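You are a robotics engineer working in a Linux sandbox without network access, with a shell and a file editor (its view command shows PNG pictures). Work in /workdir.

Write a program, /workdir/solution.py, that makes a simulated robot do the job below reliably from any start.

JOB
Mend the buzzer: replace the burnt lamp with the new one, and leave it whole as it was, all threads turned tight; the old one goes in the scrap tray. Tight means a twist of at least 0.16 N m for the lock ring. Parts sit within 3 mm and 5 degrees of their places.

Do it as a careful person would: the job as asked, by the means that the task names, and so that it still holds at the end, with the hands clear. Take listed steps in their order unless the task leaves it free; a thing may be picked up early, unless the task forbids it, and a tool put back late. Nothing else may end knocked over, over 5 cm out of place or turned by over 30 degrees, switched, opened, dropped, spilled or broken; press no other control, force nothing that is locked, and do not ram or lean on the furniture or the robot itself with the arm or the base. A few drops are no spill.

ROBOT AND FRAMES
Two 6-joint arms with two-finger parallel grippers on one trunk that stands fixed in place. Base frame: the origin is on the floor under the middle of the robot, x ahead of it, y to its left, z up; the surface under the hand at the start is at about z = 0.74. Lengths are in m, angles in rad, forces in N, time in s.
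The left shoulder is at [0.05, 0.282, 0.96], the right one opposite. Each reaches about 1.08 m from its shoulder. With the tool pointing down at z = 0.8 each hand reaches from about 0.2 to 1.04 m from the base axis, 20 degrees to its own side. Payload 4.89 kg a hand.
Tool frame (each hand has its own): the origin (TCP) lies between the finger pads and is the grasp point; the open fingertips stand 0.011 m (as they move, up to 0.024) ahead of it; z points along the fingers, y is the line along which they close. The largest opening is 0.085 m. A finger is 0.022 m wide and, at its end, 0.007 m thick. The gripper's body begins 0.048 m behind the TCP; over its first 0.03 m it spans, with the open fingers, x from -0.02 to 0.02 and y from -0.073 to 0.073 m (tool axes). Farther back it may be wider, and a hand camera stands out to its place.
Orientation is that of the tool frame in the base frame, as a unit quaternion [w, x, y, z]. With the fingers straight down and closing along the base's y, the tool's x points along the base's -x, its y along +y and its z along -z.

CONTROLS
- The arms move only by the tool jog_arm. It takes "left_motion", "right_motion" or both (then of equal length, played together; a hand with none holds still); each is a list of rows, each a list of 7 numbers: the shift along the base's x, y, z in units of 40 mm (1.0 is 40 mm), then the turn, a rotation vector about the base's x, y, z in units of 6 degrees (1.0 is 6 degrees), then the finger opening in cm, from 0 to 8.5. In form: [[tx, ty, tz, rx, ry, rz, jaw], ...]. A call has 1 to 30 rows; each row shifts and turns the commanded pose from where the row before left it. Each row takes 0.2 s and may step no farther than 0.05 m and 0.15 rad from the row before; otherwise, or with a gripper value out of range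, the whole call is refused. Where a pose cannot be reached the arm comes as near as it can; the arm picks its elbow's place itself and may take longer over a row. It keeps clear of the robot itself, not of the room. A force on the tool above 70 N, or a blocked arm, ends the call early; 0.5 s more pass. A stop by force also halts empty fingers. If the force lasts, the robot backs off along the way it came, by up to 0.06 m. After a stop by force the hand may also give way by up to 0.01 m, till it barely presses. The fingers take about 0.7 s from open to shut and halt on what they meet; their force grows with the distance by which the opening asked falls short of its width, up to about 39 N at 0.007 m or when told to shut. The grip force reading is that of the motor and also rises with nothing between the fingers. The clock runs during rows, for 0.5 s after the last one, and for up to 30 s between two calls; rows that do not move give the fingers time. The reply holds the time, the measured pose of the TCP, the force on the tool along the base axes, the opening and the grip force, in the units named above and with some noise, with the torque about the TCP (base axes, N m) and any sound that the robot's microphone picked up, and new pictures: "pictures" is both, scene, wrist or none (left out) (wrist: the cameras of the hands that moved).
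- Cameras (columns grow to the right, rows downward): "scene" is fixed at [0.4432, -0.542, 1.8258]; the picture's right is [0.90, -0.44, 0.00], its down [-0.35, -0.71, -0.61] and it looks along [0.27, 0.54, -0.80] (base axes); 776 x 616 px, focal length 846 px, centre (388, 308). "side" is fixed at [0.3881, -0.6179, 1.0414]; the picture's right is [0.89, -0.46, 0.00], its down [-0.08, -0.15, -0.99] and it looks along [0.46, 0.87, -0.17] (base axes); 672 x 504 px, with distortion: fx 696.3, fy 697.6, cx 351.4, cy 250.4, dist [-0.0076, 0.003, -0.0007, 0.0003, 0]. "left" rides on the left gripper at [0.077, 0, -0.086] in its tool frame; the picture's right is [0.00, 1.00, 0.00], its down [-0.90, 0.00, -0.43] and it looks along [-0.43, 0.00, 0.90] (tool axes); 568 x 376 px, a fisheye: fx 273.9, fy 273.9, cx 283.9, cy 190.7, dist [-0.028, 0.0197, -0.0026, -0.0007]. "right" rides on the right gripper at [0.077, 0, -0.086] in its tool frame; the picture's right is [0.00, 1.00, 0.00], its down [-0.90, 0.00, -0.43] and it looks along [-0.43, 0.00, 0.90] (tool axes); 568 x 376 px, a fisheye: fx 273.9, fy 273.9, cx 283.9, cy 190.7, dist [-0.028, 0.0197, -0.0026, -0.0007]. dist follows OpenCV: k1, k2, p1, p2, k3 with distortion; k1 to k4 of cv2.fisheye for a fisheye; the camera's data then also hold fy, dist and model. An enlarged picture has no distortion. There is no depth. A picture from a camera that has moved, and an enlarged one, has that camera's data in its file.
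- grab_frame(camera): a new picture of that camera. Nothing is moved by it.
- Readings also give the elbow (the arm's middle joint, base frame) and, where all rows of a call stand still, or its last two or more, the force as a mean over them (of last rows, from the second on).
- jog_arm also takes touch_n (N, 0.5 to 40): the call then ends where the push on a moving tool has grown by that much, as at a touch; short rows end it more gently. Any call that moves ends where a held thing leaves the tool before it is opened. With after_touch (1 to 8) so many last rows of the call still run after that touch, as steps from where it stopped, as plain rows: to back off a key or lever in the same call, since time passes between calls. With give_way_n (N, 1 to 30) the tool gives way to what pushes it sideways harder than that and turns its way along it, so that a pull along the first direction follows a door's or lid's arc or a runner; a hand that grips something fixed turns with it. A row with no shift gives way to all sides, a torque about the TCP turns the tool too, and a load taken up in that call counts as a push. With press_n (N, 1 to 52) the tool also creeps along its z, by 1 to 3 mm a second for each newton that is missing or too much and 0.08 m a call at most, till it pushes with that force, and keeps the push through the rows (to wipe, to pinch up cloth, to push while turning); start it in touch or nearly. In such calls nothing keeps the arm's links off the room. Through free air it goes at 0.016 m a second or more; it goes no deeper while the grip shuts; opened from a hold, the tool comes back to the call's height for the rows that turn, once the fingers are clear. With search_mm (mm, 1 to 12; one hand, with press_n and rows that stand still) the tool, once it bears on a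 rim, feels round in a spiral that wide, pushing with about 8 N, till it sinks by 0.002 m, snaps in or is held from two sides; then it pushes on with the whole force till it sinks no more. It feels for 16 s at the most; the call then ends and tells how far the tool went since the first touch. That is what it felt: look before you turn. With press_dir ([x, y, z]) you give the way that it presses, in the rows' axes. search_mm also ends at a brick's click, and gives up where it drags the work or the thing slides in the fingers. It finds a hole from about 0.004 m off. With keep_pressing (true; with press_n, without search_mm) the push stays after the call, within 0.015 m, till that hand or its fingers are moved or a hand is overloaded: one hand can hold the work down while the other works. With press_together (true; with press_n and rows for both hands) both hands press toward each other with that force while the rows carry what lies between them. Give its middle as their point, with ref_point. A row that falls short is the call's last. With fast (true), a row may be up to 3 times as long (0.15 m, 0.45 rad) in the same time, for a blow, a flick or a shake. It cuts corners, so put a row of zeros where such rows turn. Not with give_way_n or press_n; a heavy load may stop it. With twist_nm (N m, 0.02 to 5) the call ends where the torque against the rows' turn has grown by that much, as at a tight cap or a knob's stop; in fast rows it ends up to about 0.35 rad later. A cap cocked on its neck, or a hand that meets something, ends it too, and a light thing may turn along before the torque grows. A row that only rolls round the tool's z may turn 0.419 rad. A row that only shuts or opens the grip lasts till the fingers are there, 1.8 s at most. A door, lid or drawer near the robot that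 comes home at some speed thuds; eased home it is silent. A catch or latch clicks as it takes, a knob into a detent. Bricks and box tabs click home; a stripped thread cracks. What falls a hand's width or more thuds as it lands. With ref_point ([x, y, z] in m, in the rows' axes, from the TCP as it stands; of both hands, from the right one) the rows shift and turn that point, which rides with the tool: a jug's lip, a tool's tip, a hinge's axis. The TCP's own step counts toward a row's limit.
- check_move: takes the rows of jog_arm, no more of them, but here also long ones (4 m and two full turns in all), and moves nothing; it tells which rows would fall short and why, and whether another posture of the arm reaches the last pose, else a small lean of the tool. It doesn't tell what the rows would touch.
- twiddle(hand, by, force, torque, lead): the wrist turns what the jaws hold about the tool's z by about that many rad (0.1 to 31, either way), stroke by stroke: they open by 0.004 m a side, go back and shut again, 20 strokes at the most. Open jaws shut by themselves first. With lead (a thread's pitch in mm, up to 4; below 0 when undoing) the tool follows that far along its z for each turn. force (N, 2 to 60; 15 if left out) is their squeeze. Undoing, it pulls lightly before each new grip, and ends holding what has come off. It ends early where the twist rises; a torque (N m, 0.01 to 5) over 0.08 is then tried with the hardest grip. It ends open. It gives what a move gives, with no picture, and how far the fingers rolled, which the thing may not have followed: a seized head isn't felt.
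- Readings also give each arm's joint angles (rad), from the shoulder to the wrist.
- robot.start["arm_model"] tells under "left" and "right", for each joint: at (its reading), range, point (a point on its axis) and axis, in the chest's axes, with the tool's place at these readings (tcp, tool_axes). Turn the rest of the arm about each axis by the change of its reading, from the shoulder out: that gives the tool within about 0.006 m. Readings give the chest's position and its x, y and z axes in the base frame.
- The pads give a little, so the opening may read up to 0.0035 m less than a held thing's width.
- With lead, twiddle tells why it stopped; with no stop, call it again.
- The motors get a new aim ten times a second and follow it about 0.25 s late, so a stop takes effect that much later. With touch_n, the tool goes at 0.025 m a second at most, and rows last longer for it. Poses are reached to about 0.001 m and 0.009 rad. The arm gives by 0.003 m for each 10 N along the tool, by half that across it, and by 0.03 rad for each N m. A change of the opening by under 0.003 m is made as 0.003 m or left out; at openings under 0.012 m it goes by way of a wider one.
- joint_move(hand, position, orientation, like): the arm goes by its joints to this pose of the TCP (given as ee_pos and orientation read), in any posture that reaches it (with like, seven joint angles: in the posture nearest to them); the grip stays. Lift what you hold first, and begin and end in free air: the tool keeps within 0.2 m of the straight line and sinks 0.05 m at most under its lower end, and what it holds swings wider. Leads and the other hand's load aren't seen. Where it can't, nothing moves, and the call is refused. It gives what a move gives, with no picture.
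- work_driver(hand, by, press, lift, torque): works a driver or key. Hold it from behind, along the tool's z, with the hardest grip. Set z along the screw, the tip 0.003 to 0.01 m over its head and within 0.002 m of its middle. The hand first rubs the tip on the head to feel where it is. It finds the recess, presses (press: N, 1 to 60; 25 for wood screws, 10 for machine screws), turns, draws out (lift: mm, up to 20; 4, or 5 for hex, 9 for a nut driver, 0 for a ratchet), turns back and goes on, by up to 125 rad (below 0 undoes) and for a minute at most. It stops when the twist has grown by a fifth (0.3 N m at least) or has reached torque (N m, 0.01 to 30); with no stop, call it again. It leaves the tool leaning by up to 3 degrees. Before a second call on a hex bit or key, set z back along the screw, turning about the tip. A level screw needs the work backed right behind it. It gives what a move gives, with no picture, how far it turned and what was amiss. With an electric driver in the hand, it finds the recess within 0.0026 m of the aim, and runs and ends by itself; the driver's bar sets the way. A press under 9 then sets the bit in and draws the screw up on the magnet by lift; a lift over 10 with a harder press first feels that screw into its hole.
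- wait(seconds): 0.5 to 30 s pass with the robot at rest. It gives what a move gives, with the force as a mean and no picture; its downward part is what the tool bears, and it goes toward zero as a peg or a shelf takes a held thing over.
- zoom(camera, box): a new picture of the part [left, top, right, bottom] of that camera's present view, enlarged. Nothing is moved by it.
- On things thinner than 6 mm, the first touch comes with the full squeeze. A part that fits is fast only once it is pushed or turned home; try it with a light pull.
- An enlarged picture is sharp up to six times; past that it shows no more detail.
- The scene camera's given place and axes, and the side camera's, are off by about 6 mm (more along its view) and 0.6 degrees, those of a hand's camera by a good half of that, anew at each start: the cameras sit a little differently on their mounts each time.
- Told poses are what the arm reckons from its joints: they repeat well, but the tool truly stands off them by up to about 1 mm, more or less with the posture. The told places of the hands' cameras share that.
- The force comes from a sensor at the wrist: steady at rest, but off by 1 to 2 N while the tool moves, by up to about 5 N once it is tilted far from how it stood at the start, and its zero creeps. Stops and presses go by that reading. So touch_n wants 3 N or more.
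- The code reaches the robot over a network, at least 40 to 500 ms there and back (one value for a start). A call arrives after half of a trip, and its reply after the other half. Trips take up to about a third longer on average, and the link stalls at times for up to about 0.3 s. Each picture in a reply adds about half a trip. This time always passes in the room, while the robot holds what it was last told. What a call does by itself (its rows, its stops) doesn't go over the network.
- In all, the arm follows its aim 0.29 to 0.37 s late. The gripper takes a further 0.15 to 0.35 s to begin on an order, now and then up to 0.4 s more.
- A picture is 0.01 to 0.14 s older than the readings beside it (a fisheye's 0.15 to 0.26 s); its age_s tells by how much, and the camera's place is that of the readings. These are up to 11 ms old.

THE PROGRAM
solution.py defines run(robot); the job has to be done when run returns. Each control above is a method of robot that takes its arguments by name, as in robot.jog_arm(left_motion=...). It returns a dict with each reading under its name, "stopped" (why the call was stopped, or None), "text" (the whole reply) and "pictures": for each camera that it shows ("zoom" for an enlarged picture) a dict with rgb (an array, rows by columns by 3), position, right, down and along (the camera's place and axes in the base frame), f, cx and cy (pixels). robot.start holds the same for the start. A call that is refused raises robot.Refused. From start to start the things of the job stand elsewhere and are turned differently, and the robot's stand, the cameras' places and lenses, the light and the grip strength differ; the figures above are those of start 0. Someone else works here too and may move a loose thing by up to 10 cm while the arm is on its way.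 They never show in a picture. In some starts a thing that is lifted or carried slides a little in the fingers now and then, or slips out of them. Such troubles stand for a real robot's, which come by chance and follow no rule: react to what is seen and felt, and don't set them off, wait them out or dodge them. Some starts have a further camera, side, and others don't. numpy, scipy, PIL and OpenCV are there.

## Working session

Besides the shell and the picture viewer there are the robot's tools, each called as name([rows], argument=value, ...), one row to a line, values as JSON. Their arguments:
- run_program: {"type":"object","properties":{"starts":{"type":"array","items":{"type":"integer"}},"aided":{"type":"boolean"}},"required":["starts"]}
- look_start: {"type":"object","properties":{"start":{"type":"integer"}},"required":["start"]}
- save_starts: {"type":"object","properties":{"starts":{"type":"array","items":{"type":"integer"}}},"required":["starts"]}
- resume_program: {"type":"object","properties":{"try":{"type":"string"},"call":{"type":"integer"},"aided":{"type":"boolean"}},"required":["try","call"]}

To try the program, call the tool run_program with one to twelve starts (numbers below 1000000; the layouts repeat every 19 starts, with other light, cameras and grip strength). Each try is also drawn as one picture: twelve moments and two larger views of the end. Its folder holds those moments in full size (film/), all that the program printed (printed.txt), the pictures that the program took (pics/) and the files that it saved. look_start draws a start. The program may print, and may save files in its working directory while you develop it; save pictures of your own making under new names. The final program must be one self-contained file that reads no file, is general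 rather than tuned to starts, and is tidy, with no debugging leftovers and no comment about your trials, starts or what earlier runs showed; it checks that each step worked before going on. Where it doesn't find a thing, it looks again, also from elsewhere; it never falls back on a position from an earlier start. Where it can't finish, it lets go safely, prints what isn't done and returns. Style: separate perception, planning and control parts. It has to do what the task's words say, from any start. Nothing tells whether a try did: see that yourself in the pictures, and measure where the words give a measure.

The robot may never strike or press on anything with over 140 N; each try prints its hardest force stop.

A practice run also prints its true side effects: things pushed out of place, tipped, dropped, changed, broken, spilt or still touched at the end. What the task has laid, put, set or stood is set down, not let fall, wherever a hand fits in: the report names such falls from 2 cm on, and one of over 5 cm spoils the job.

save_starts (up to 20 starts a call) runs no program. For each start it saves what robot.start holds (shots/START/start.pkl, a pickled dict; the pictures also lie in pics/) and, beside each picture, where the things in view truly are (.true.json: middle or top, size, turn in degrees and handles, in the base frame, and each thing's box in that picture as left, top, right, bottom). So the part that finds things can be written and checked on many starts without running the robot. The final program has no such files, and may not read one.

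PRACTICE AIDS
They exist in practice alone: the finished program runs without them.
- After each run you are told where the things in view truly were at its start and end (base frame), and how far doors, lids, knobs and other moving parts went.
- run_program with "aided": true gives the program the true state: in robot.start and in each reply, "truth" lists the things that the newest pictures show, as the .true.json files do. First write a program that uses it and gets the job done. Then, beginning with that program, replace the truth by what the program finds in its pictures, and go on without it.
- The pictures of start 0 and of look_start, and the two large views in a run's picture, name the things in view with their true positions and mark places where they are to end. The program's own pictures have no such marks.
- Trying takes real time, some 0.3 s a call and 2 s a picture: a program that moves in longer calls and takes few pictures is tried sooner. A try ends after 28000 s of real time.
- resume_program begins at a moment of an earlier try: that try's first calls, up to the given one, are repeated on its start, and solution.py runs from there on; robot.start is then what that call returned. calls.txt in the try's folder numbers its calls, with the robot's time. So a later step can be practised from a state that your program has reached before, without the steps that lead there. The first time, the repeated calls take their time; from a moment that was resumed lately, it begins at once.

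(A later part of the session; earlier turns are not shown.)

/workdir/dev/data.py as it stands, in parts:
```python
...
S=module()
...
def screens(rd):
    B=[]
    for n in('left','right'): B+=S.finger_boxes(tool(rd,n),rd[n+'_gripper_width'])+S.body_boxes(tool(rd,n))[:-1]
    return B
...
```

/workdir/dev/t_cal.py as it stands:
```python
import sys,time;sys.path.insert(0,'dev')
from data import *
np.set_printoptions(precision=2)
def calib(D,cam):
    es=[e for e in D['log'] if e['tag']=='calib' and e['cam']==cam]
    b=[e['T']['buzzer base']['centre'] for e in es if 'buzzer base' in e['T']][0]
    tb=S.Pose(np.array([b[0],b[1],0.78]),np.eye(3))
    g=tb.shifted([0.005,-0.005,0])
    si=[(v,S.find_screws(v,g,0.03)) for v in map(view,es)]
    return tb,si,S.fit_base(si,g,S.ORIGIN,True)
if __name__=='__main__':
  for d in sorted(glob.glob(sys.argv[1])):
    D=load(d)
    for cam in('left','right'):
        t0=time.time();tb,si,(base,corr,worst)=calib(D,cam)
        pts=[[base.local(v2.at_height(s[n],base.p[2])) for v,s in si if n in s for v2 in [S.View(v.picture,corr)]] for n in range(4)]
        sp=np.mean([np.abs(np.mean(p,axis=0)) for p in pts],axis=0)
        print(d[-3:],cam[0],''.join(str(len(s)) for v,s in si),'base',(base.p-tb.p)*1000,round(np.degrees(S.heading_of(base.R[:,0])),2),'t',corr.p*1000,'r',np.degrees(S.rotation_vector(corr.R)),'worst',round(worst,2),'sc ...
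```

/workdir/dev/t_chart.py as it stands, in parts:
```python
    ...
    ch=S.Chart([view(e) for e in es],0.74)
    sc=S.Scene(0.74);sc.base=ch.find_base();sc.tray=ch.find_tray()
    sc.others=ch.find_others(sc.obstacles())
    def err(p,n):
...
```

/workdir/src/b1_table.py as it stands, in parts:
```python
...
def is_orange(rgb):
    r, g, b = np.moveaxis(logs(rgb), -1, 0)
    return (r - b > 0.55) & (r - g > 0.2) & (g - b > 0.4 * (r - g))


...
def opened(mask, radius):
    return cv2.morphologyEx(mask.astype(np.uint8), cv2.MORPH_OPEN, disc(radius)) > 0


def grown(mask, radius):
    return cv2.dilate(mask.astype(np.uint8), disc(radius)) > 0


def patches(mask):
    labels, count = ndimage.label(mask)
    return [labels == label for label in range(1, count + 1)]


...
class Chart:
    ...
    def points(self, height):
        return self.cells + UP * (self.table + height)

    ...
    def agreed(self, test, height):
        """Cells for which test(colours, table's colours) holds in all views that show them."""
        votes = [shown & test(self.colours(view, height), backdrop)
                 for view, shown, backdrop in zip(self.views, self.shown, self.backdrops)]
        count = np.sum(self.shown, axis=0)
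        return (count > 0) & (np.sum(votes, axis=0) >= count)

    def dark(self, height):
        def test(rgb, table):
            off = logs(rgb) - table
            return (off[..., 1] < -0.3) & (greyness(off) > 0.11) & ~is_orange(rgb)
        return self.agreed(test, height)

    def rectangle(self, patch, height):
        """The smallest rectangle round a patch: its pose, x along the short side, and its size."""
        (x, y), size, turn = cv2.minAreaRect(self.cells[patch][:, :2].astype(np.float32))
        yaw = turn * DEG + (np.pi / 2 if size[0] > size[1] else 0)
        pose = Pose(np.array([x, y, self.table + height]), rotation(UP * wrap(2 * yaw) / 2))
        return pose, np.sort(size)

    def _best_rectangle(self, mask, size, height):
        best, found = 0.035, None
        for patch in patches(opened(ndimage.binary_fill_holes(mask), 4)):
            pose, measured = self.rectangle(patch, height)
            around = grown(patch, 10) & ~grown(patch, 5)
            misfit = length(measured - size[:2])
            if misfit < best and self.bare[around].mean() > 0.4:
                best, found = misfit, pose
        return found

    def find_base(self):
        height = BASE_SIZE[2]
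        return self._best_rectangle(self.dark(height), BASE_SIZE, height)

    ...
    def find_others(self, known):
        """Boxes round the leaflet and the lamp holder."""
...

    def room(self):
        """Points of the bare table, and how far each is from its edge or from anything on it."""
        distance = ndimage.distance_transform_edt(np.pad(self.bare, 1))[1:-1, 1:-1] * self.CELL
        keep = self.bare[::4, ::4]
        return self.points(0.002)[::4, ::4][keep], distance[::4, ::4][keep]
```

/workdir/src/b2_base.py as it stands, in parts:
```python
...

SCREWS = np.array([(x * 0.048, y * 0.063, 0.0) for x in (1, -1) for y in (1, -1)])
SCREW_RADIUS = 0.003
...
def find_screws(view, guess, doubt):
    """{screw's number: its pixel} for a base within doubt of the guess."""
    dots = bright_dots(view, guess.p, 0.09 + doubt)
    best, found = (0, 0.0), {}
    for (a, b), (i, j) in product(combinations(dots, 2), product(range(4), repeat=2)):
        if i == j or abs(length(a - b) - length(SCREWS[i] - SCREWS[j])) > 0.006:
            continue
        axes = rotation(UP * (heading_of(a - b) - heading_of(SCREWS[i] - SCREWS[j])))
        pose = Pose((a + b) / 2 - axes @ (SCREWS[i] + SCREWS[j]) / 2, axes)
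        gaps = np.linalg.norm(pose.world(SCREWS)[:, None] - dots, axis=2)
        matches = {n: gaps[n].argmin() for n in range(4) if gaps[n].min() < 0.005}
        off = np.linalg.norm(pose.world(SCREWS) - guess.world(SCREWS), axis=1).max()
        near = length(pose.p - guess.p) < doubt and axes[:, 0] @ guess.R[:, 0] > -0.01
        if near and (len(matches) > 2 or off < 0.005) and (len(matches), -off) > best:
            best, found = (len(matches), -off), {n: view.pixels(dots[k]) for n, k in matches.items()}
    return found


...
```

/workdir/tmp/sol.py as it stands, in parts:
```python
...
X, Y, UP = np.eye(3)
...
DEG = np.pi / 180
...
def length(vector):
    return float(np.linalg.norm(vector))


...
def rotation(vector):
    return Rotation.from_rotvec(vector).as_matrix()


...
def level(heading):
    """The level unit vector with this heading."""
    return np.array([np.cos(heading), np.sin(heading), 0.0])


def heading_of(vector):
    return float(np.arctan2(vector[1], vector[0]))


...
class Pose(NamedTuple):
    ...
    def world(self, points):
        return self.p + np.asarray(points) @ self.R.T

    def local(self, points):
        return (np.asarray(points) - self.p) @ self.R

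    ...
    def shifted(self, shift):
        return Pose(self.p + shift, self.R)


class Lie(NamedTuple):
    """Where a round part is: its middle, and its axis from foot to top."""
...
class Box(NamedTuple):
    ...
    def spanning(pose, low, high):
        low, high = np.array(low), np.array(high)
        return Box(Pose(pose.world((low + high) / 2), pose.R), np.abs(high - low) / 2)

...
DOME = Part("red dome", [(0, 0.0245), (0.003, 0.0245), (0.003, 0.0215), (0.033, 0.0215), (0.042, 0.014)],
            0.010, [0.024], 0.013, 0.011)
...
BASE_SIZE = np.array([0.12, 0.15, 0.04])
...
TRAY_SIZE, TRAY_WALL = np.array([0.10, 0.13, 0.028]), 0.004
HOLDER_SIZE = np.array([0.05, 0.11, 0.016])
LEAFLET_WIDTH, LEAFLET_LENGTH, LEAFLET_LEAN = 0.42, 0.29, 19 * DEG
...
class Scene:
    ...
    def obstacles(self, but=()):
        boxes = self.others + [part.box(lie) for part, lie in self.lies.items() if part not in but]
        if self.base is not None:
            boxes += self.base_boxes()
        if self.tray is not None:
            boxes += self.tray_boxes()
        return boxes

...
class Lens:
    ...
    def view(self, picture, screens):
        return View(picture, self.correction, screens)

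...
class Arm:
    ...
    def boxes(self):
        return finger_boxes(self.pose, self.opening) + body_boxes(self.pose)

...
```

View /workdir/tmp/a.png

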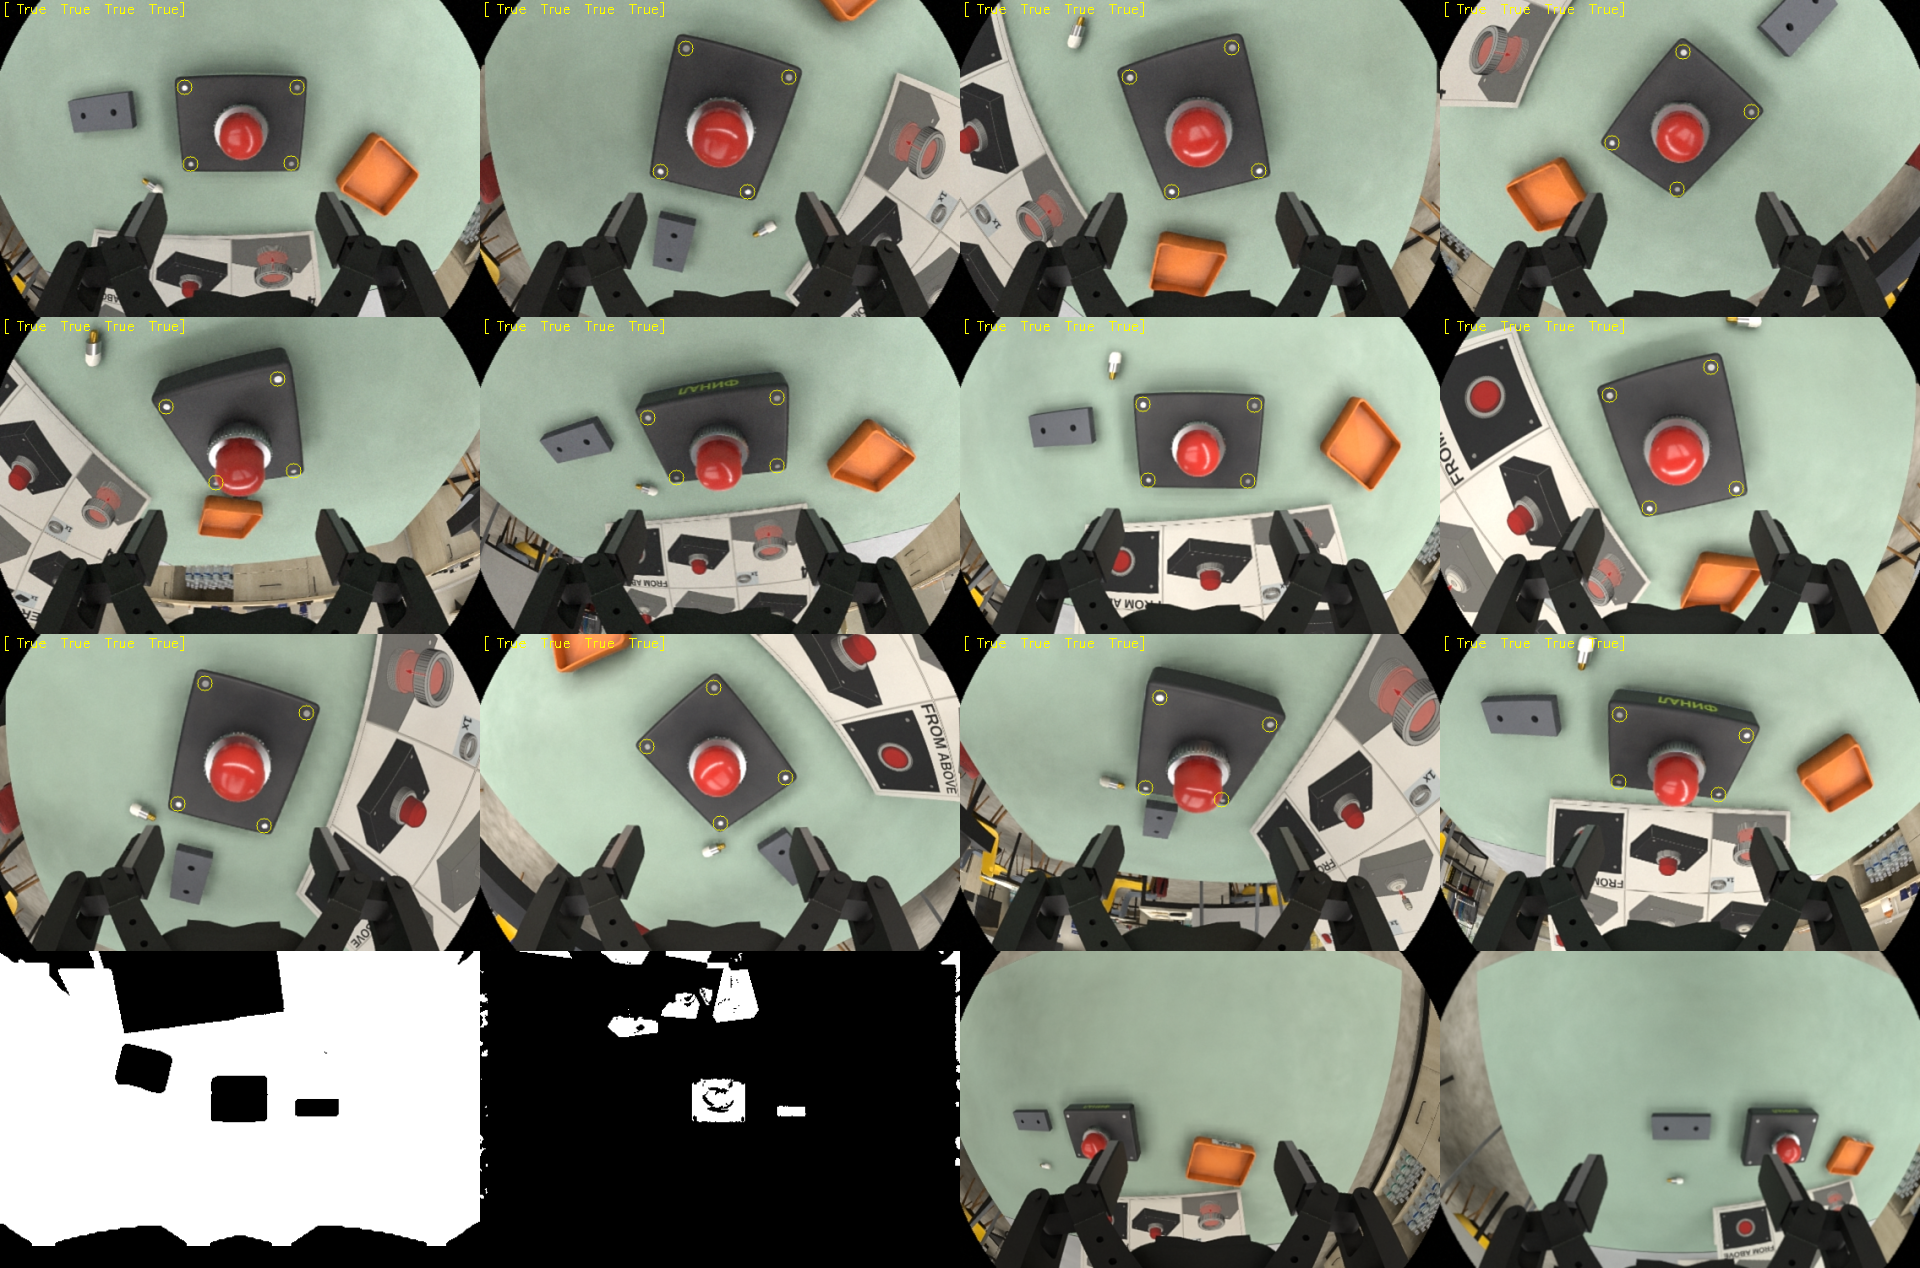

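```bash
cd /workdir && python3 - <<'E'
p='/workdir/src/b1_table.py';s=open(p).read()
a=s.index("    def _best_rectangle");b=s.index("    def room(self)")
s=s[:a]+'''    def covered(self, boxes, margin):
        """Cells under any of the boxes."""
        mask = np.zeros(self.bare.shape, bool)
        for box in boxes:
            mask |= np.all(np.abs(box.pose.local(self.points(0))[..., :2]) < box.half[:2] + margin, axis=-1)
        return mask

    def find_block(self, mask, size):
        """The top of the free-standing patch that comes nearest to the size, or None."""
        best, found = 0.035, None
        for patch in patches(opened(ndimage.binary_fill_holes(mask), 4)):
            pose, measured = self.rectangle(patch, size[2])
            around = grown(patch, 10) & ~grown(patch, 5)
            misfit = length(measured - size[:2])
            if misfit < best and self.bare[around].mean() > 0.4:
                best, found = misfit, pose
        return found

    def find_dark_block(self, size, known):
        return self.find_block(self.dark(size[2]) & ~self.covered(known, 0.004), size)

    def find_tray(self):
        rim = self.find_block(self.agreed(lambda rgb, _: is_orange(rgb), TRAY_SIZE[2]), TRAY_SIZE)
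        return rim and rim.shifted(-UP * TRAY_SIZE[2])

    def find_leaflet(self):
        """A box round the leaflet: its foot is the longest straight edge that ends the bare table."""
        hidden = opened(~self.bare, 16) & np.any(self.shown, axis=0) & (self.cells[..., 0] > 0.6)
        edge = self.points(0)[hidden & np.roll(self.bare, 2, axis=0)]
        lines = []
        for yaw in np.arange(-50, 51) * DEG:
            depths = edge @ level(yaw)
            counts, bins = np.histogram(depths, np.arange(0.0, 1.4, 0.003))
            depth = bins[np.argmax(np.convolve(counts, [1, 1, 1], "same"))] + 0.0015
            lines.append((yaw, edge[np.abs(depths - depth) < 0.005]))
        yaw, foot = max(lines, key=lambda line: len(line[1]))
        if len(foot) < 160:
            return None
        frame = Pose(foot.mean(axis=0), rotation(UP * yaw) @ rotation(Y * LEAFLET_LEAN))
        low, high = np.percentile(frame.local(foot)[:, 1], [1, 99])
        spare = max(0.02, LEAFLET_WIDTH - (high - low))
        return Box.spanning(frame, (-0.004, low - spare, 0), (0.25, high + spare, LEAFLET_LENGTH))

'''+s[b:]
s+='''

def lay_out(chart, scene):
    """Enter the leaflet, the tray, the lamp holder and the bare table; gives the base's rough pose."""
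    leaflet = chart.find_leaflet()
    scene.others = [leaflet] if leaflet else []
    base = chart.find_dark_block(BASE_SIZE, scene.others)
    scene.tray = chart.find_tray() or scene.tray
    holder = chart.find_dark_block(HOLDER_SIZE, scene.others + ([Box(base, BASE_SIZE / 2)] if base else []))
    if holder:
        scene.others.append(Box(holder.shifted(-UP * HOLDER_SIZE[2] / 2), HOLDER_SIZE / 2))
    scene.bare = chart.room()
    return base
'''
open(p,'w').write(s)
p='/workdir/src/b2_base.py';s=open(p).read()
a=s.index("        if i == j or abs");b=s.index("        gaps = ")
s=s[:a]+'''        scale = length(a - b) / max(length(SCREWS[i] - SCREWS[j]), 1e-6)
        if abs(scale - 1) > 0.1:
            continue
        axes = rotation(UP * (heading_of(a - b) - heading_of(SCREWS[i] - SCREWS[j])))
        pose = Pose((a + b) / 2 - scale * axes @ (SCREWS[i] + SCREWS[j]) / 2, axes)
'''+s[b:]
s=s.replace("gaps = np.linalg.norm(pose.world(SCREWS)[:, None] - dots, axis=2)","gaps = np.linalg.norm(pose.world(scale * SCREWS)[:, None] - dots, axis=2)")
open(p,'w').write(s)
p='/workdir/dev/t_chart.py';s=open(p).read()
s=s.replace("sc.base=ch.find_base();sc.tray=ch.find_tray()\n    sc.others=ch.find_others(sc.obstacles())","sc.base=S.lay_out(ch,sc)")
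open(p,'w').write(s)
p='/workdir/dev/t_cal.py';s=open(p).read()
s=s.replace("    si=[(v,S.find_screws(v,g,0.03)) for v in map(view,es)]","    vs=[view(e) for e in es]\n    for v in vs:v.screens.append(S.DOME.box(S.Lie(tb.p+[0,0,0.031],S.UP)))\n    si=[(v,S.find_screws(v,g,0.03)) for v in vs]")
open(p,'w').write(s)
E
python3 dev/t_chart.py 'runs/017_*' | cut -c1-70;python3 dev/t_cal.py 'runs/017_*'
```

```text
t101 base [-3.8 -0. ] 0.0 tray [-5.5 -2.8] 0.3 holder [-3.7  1.2] 0.0 
t102 base [-5.  -2.5] 0.0 tray [-4.8 -6.8] -0.8 holder [-8.7  2.5] 0.0
t103 base [-0.  -3.8] 0.0 tray [-0.6 -7.3] 0.1 holder [-0. -0.] 0.0 le
t104 base [-1.3  1.3] 0.0 tray [-2.3 -3.9] 0.6 holder [-0.5  1.1] 3.3 
t105 base [-1.3 -1.3] 0.0 tray [-4.3 -5.2] 0.5 holder [-2.1  0.8] -0.3
t106 base [-3.8 -6.3] 0.0 tray [-4.2 -8.1] 0.5 holder [-3.7 -5. ] 0.0 
t107 base [-2.6 -2.6] -2.7 tray [-3.5 -4.4] 0.1 holder [-3.7 -2.5] 0.0
t108 base [ 1.3 -1.3] 0.0 tray [ 1.1 -5.2] -1.2 holder [-1.3 -1.2] 0.0
t109 base [0.  2.5] 0.0 tray [-4.3 -3.7] -1.0 holder [-2.5  2.5] 0.0 l
t110 base [1.3 6.2] 0.0 tray [-0.5  2.2] 0.2 holder [1.3 7.5] 0.0 leaf
t111 base [-2.5 -2.5] 0.0 tray [-1.5 -6.1] 0.1 holder [-2.5 -0. ] 0.0 
t112 base [-0.   2.5] 0.0 tray [ 0.6 -0.3] -0.9 holder [-0.   3.7] 0.0
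101 l 444434 base [-0.22 -0.21 -1.48] 0.18 t [-0.88  3.29 -3.93] r [0.03 0.19 0.18] worst 0.44 screw [47.82 63.1 ] 0.3
101 r 444434 base [ 0.09 -0.1  -1.31] -0.17 t [ 0.95  2.55 -6.77] r [-0.2  -0.32  0.33] worst 0.38 screw [47.8  63.11] 0.4
102 l 444434 base [-0.3  -0.18 -1.57] -0.52 t [ 3.38  1.02 -9.17] r [-0.35 -0.28 -0.2 ] worst 0.52 screw [47.81 63.09] 0.3
102 r 444434 base [ 0.64 -0.67 -1.29] -0.21 t [ 1.08  5.65 -3.84] r [-0.29  0.   -0.23] worst 0.55 screw [47.79 63.13] 0.3
103 l 444434 base [-0.31  0.13 -1.03] -0.19 t [ 1.44 -2.23 -4.21] r [-0.1   0.14 -0.1 ] worst 0.51 screw [47.79 63.1 ] 0.4
103 r 444434 base [-0.58  0.26 -2.22] -0.01 t [-1.36 -0.42 -9.3 ] r [0.18 0.1  0.12] worst 0.43 screw [47.77 63.13] 0.3
104 l 444434 base [-0.44 -0.17 -1.58] 0.04 t [ 2.02 -1.18 -6.21] r [-0.43 -0.26  0.23] worst 0.45 screw [47.85 63.1 ] 0.3
104 r 444434 base [-0.22 -0.43 -2.05] 0.22 t [ 2.01 -0.45 -6.24] r [-0.19  0.11 -0.13] worst 0.59 screw [47.78 63.13] 0.3
105 l 4444344 base [-0.17 -0.2  -2.47] 0.01 t [ 2.25  0.2  -4.95] r [-0.16  0.33  0.29] worst 0.42 screw [47.84 63.11] 0.4
105 r 444434 base [-0.07  0.02 -1.09] 0.23 t [-2.76  2.12 -0.84] r [ 0.    0.18 -0.4 ] worst 0.45 screw [47.83 63.1 ] 0.3
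106 l 444434 base [ 0.01  0.28 -1.16] -0.03 t [ 0.99 -0.8  -1.67] r [0.17 0.24 0.25] worst 0.42 screw [47.84 63.09] 0.4
106 r 444434 base [-0.39  0.38 -1.64] -0.17 t [ 1.46  2.84 -3.95] r [-0.42  0.36 -0.  ] worst 0.44 screw [47.82 63.12] 0.3
107 l 444434 base [-0.09 -0.05 -1.06] 0.23 t [ 1.29  3.25 -3.41] r [-0.18  0.49 -0.26] worst 0.39 screw [47.84 63.07] 0.3
107 r 444434 base [-0.29  0.08 -1.27] -0.3 t [ 2.37 -1.21 -2.82] r [0.1  0.11 0.05] worst 0.46 screw [47.8  63.11] 0.3
108 l 444434 base [-0.08 -0.35 -1.44] -0.23 t [-2.64 -1.06  0.43] r [ 0.01 -0.21  0.22] worst 0.47 screw [47.81 63.09] 0.3
108 r 444434 base [-1.43 -0.15 -2.22] -0.18 t [  0.8   -1.61 -11.79] r [-0.43 -0.04 -0.37] worst 0.99 screw [47.75 63.12] 0.3
109 l 444434 base [ 0.27  0.35 -1.33] 0.05 t [-0.8   3.04 -8.36] r [-0.22  0.39  0.12] worst 0.36 screw [47.83 63.1 ] 0.3
109 r 444434 base [-0.09  0.2  -0.15] 0.16 t [-1.79 -1.82 -4.12] r [ 0.13  0.17 -0.07] worst 0.59 screw [47.82 63.12] 0.3
110 l 444434 base [-0.3   0.58 -2.21] 0.28 t [ 1.15 -0.79 -5.69] r [-0.14 -0.43 -0.21] worst 0.46 screw [47.84 63.08] 0.3
110 r 444434 base [ 0.09  0.49 -1.38] 0.1 t [-0.66 -3.22 -2.61] r [ 0.19 -0.12  0.09] worst 0.44 screw [47.81 63.1 ] 0.3
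111 l 444434 base [-0.28  0.   -1.88] -0.16 t [ 0.34 -0.68 -4.4 ] r [-0.26 -0.03 -0.05] worst 0.51 screw [47.86 63.07] 0.3
111 r 444434 base [-0.04  0.65 -1.41] 0.02 t [  0.72   3.44 -11.36] r [ 0.1  -0.13 -0.13] worst 0.48 screw [47.81 63.1 ] 0.3
112 l 444434 base [-0.17 -1.06 -1.86] 0.03 t [-0.59  1.46 -2.68] r [ 0.59 -0.07 -0.31] worst 0.61 screw [47.81 63.1 ] 0.3
112 r 444434 base [-0.24  0.26 -1.23] -0.07 t [-0.2  -2.65 -4.83] r [-0.45 -0.09 -0.05] worst 0.49 screw [47.84 63.11] 0.3
```

```bash
cd /workdir && sed -i 's/x \* 0.048, y \* 0.063/x * 0.047, y * 0.062/' src/b2_base.py && python3 dev/t_cal.py 'runs/017_*' | cut -c1-140
```

```text
101 l 444434 base [-0.26 -0.21 -1.48] 0.15 t [-0.83  2.23  0.11] r [-0.06  0.18  0.2 ] worst 0.27 screw [46.99 62.  ] 0.4
101 r 444434 base [ 0.05 -0.09 -1.34] -0.15 t [ 0.86  1.51 -2.67] r [-0.29 -0.3   0.32] worst 0.21 screw [46.97 62.02] 0.3
102 l 444434 base [-0.33 -0.18 -1.59] -0.5 t [ 3.26  0.04 -5.02] r [-0.43 -0.26 -0.21] worst 0.32 screw [46.98 62.  ] 0.3
102 r 444434 base [ 0.6  -0.65 -1.35] -0.17 t [1.01 4.5  0.22] r [-0.4   0.02 -0.26] worst 0.3 screw [46.97 62.04] 0.4
103 l 444434 base [-0.36  0.12 -1.07] -0.19 t [ 1.45 -3.18 -0.14] r [-0.2   0.13 -0.12] worst 0.35 screw [46.96 62.01] 0.3
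103 r 444434 base [-0.61  0.26 -2.23] -0.01 t [-1.3  -1.42 -5.13] r [0.08 0.09 0.13] worst 0.29 screw [46.94 62.04] 0.3
104 l 444434 base [-0.47 -0.18 -1.59] -0.01 t [ 2.   -2.16 -2.11] r [-0.52 -0.27  0.26] worst 0.39 screw [47.01 62.01] 0.3
104 r 444434 base [-0.24 -0.41 -2.07] 0.23 t [ 1.96 -1.49 -2.11] r [-0.3   0.12 -0.14] worst 0.41 screw [46.95 62.03] 0.3
105 l 4444344 base [-0.19 -0.21 -2.46] 0.0 t [ 2.16 -0.74 -0.9 ] r [-0.24  0.34  0.29] worst 0.26 screw [47.   62.01] 0.4
105 r 444434 base [-0.11  0.02 -1.1 ] 0.24 t [-2.68  1.13  3.14] r [-0.09  0.17 -0.4 ] worst 0.38 screw [47. 62.] 0.3
106 l 444434 base [-0.02  0.27 -1.2 ] -0.04 t [ 1.01 -1.71  2.36] r [0.1  0.23 0.26] worst 0.3 screw [47.01 62.  ] 0.4
106 r 444434 base [-0.42  0.39 -1.69] -0.17 t [1.46 1.73 0.11] r [-0.53  0.36 -0.01] worst 0.19 screw [46.99 62.03] 0.3
107 l 444434 base [-0.11 -0.06 -1.03] 0.22 t [1.27 2.34 0.6 ] r [-0.25  0.49 -0.26] worst 0.26 screw [47.01 61.98] 0.3
107 r 444434 base [-0.32  0.1  -1.31] -0.26 t [ 2.29 -2.22  1.22] r [-0.01  0.12  0.02] worst 0.25 screw [46.97 62.02] 0.3
108 l 444434 base [-0.12 -0.35 -1.48] -0.24 t [-2.56 -2.    4.4 ] r [-0.07 -0.21  0.22] worst 0.5 screw [46.98 62.01] 0.3
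108 r 444434 base [-1.43 -0.13 -2.23] -0.17 t [ 0.81 -2.53 -7.57] r [-0.51 -0.04 -0.38] worst 0.81 screw [46.92 62.03] 0.4
109 l 444434 base [ 0.23  0.34 -1.33] 0.04 t [-0.79  2.03 -4.24] r [-0.31  0.39  0.12] worst 0.21 screw [47. 62.] 0.3
109 r 444434 base [-0.13  0.21 -0.18] 0.18 t [-1.76 -2.77 -0.07] r [ 0.04  0.17 -0.09] worst 0.28 screw [46.99 62.03] 0.3
110 l 444434 base [-0.33  0.57 -2.22] 0.28 t [ 1.15 -1.72 -1.6 ] r [-0.23 -0.44 -0.21] worst 0.4 screw [47.01 61.99] 0.3
110 r 444434 base [ 0.07  0.49 -1.4 ] 0.1 t [-0.62 -4.1   1.41] r [ 0.11 -0.12  0.08] worst 0.35 screw [46.98 62.01] 0.3
111 l 444434 base [-0.31 -0.01 -1.87] -0.16 t [ 0.32 -1.63 -0.33] r [-0.34 -0.03 -0.05] worst 0.39 screw [47.03 61.98] 0.3
111 r 444434 base [-0.06  0.63 -1.47] 0.04 t [ 0.73  2.4  -7.14] r [ 0.02 -0.13 -0.14] worst 0.24 screw [46.98 62.  ] 0.3
112 l 444434 base [-0.2  -1.05 -1.86] 0.01 t [-0.6   0.49  1.33] r [ 0.51 -0.07 -0.3 ] worst 0.36 screw [46.98 62.  ] 0.4
112 r 444434 base [-0.27  0.25 -1.22] -0.05 t [-0.22 -3.59 -0.75] r [-0.54 -0.09 -0.07] worst 0.3 screw [47.01 62.02] 0.3
```

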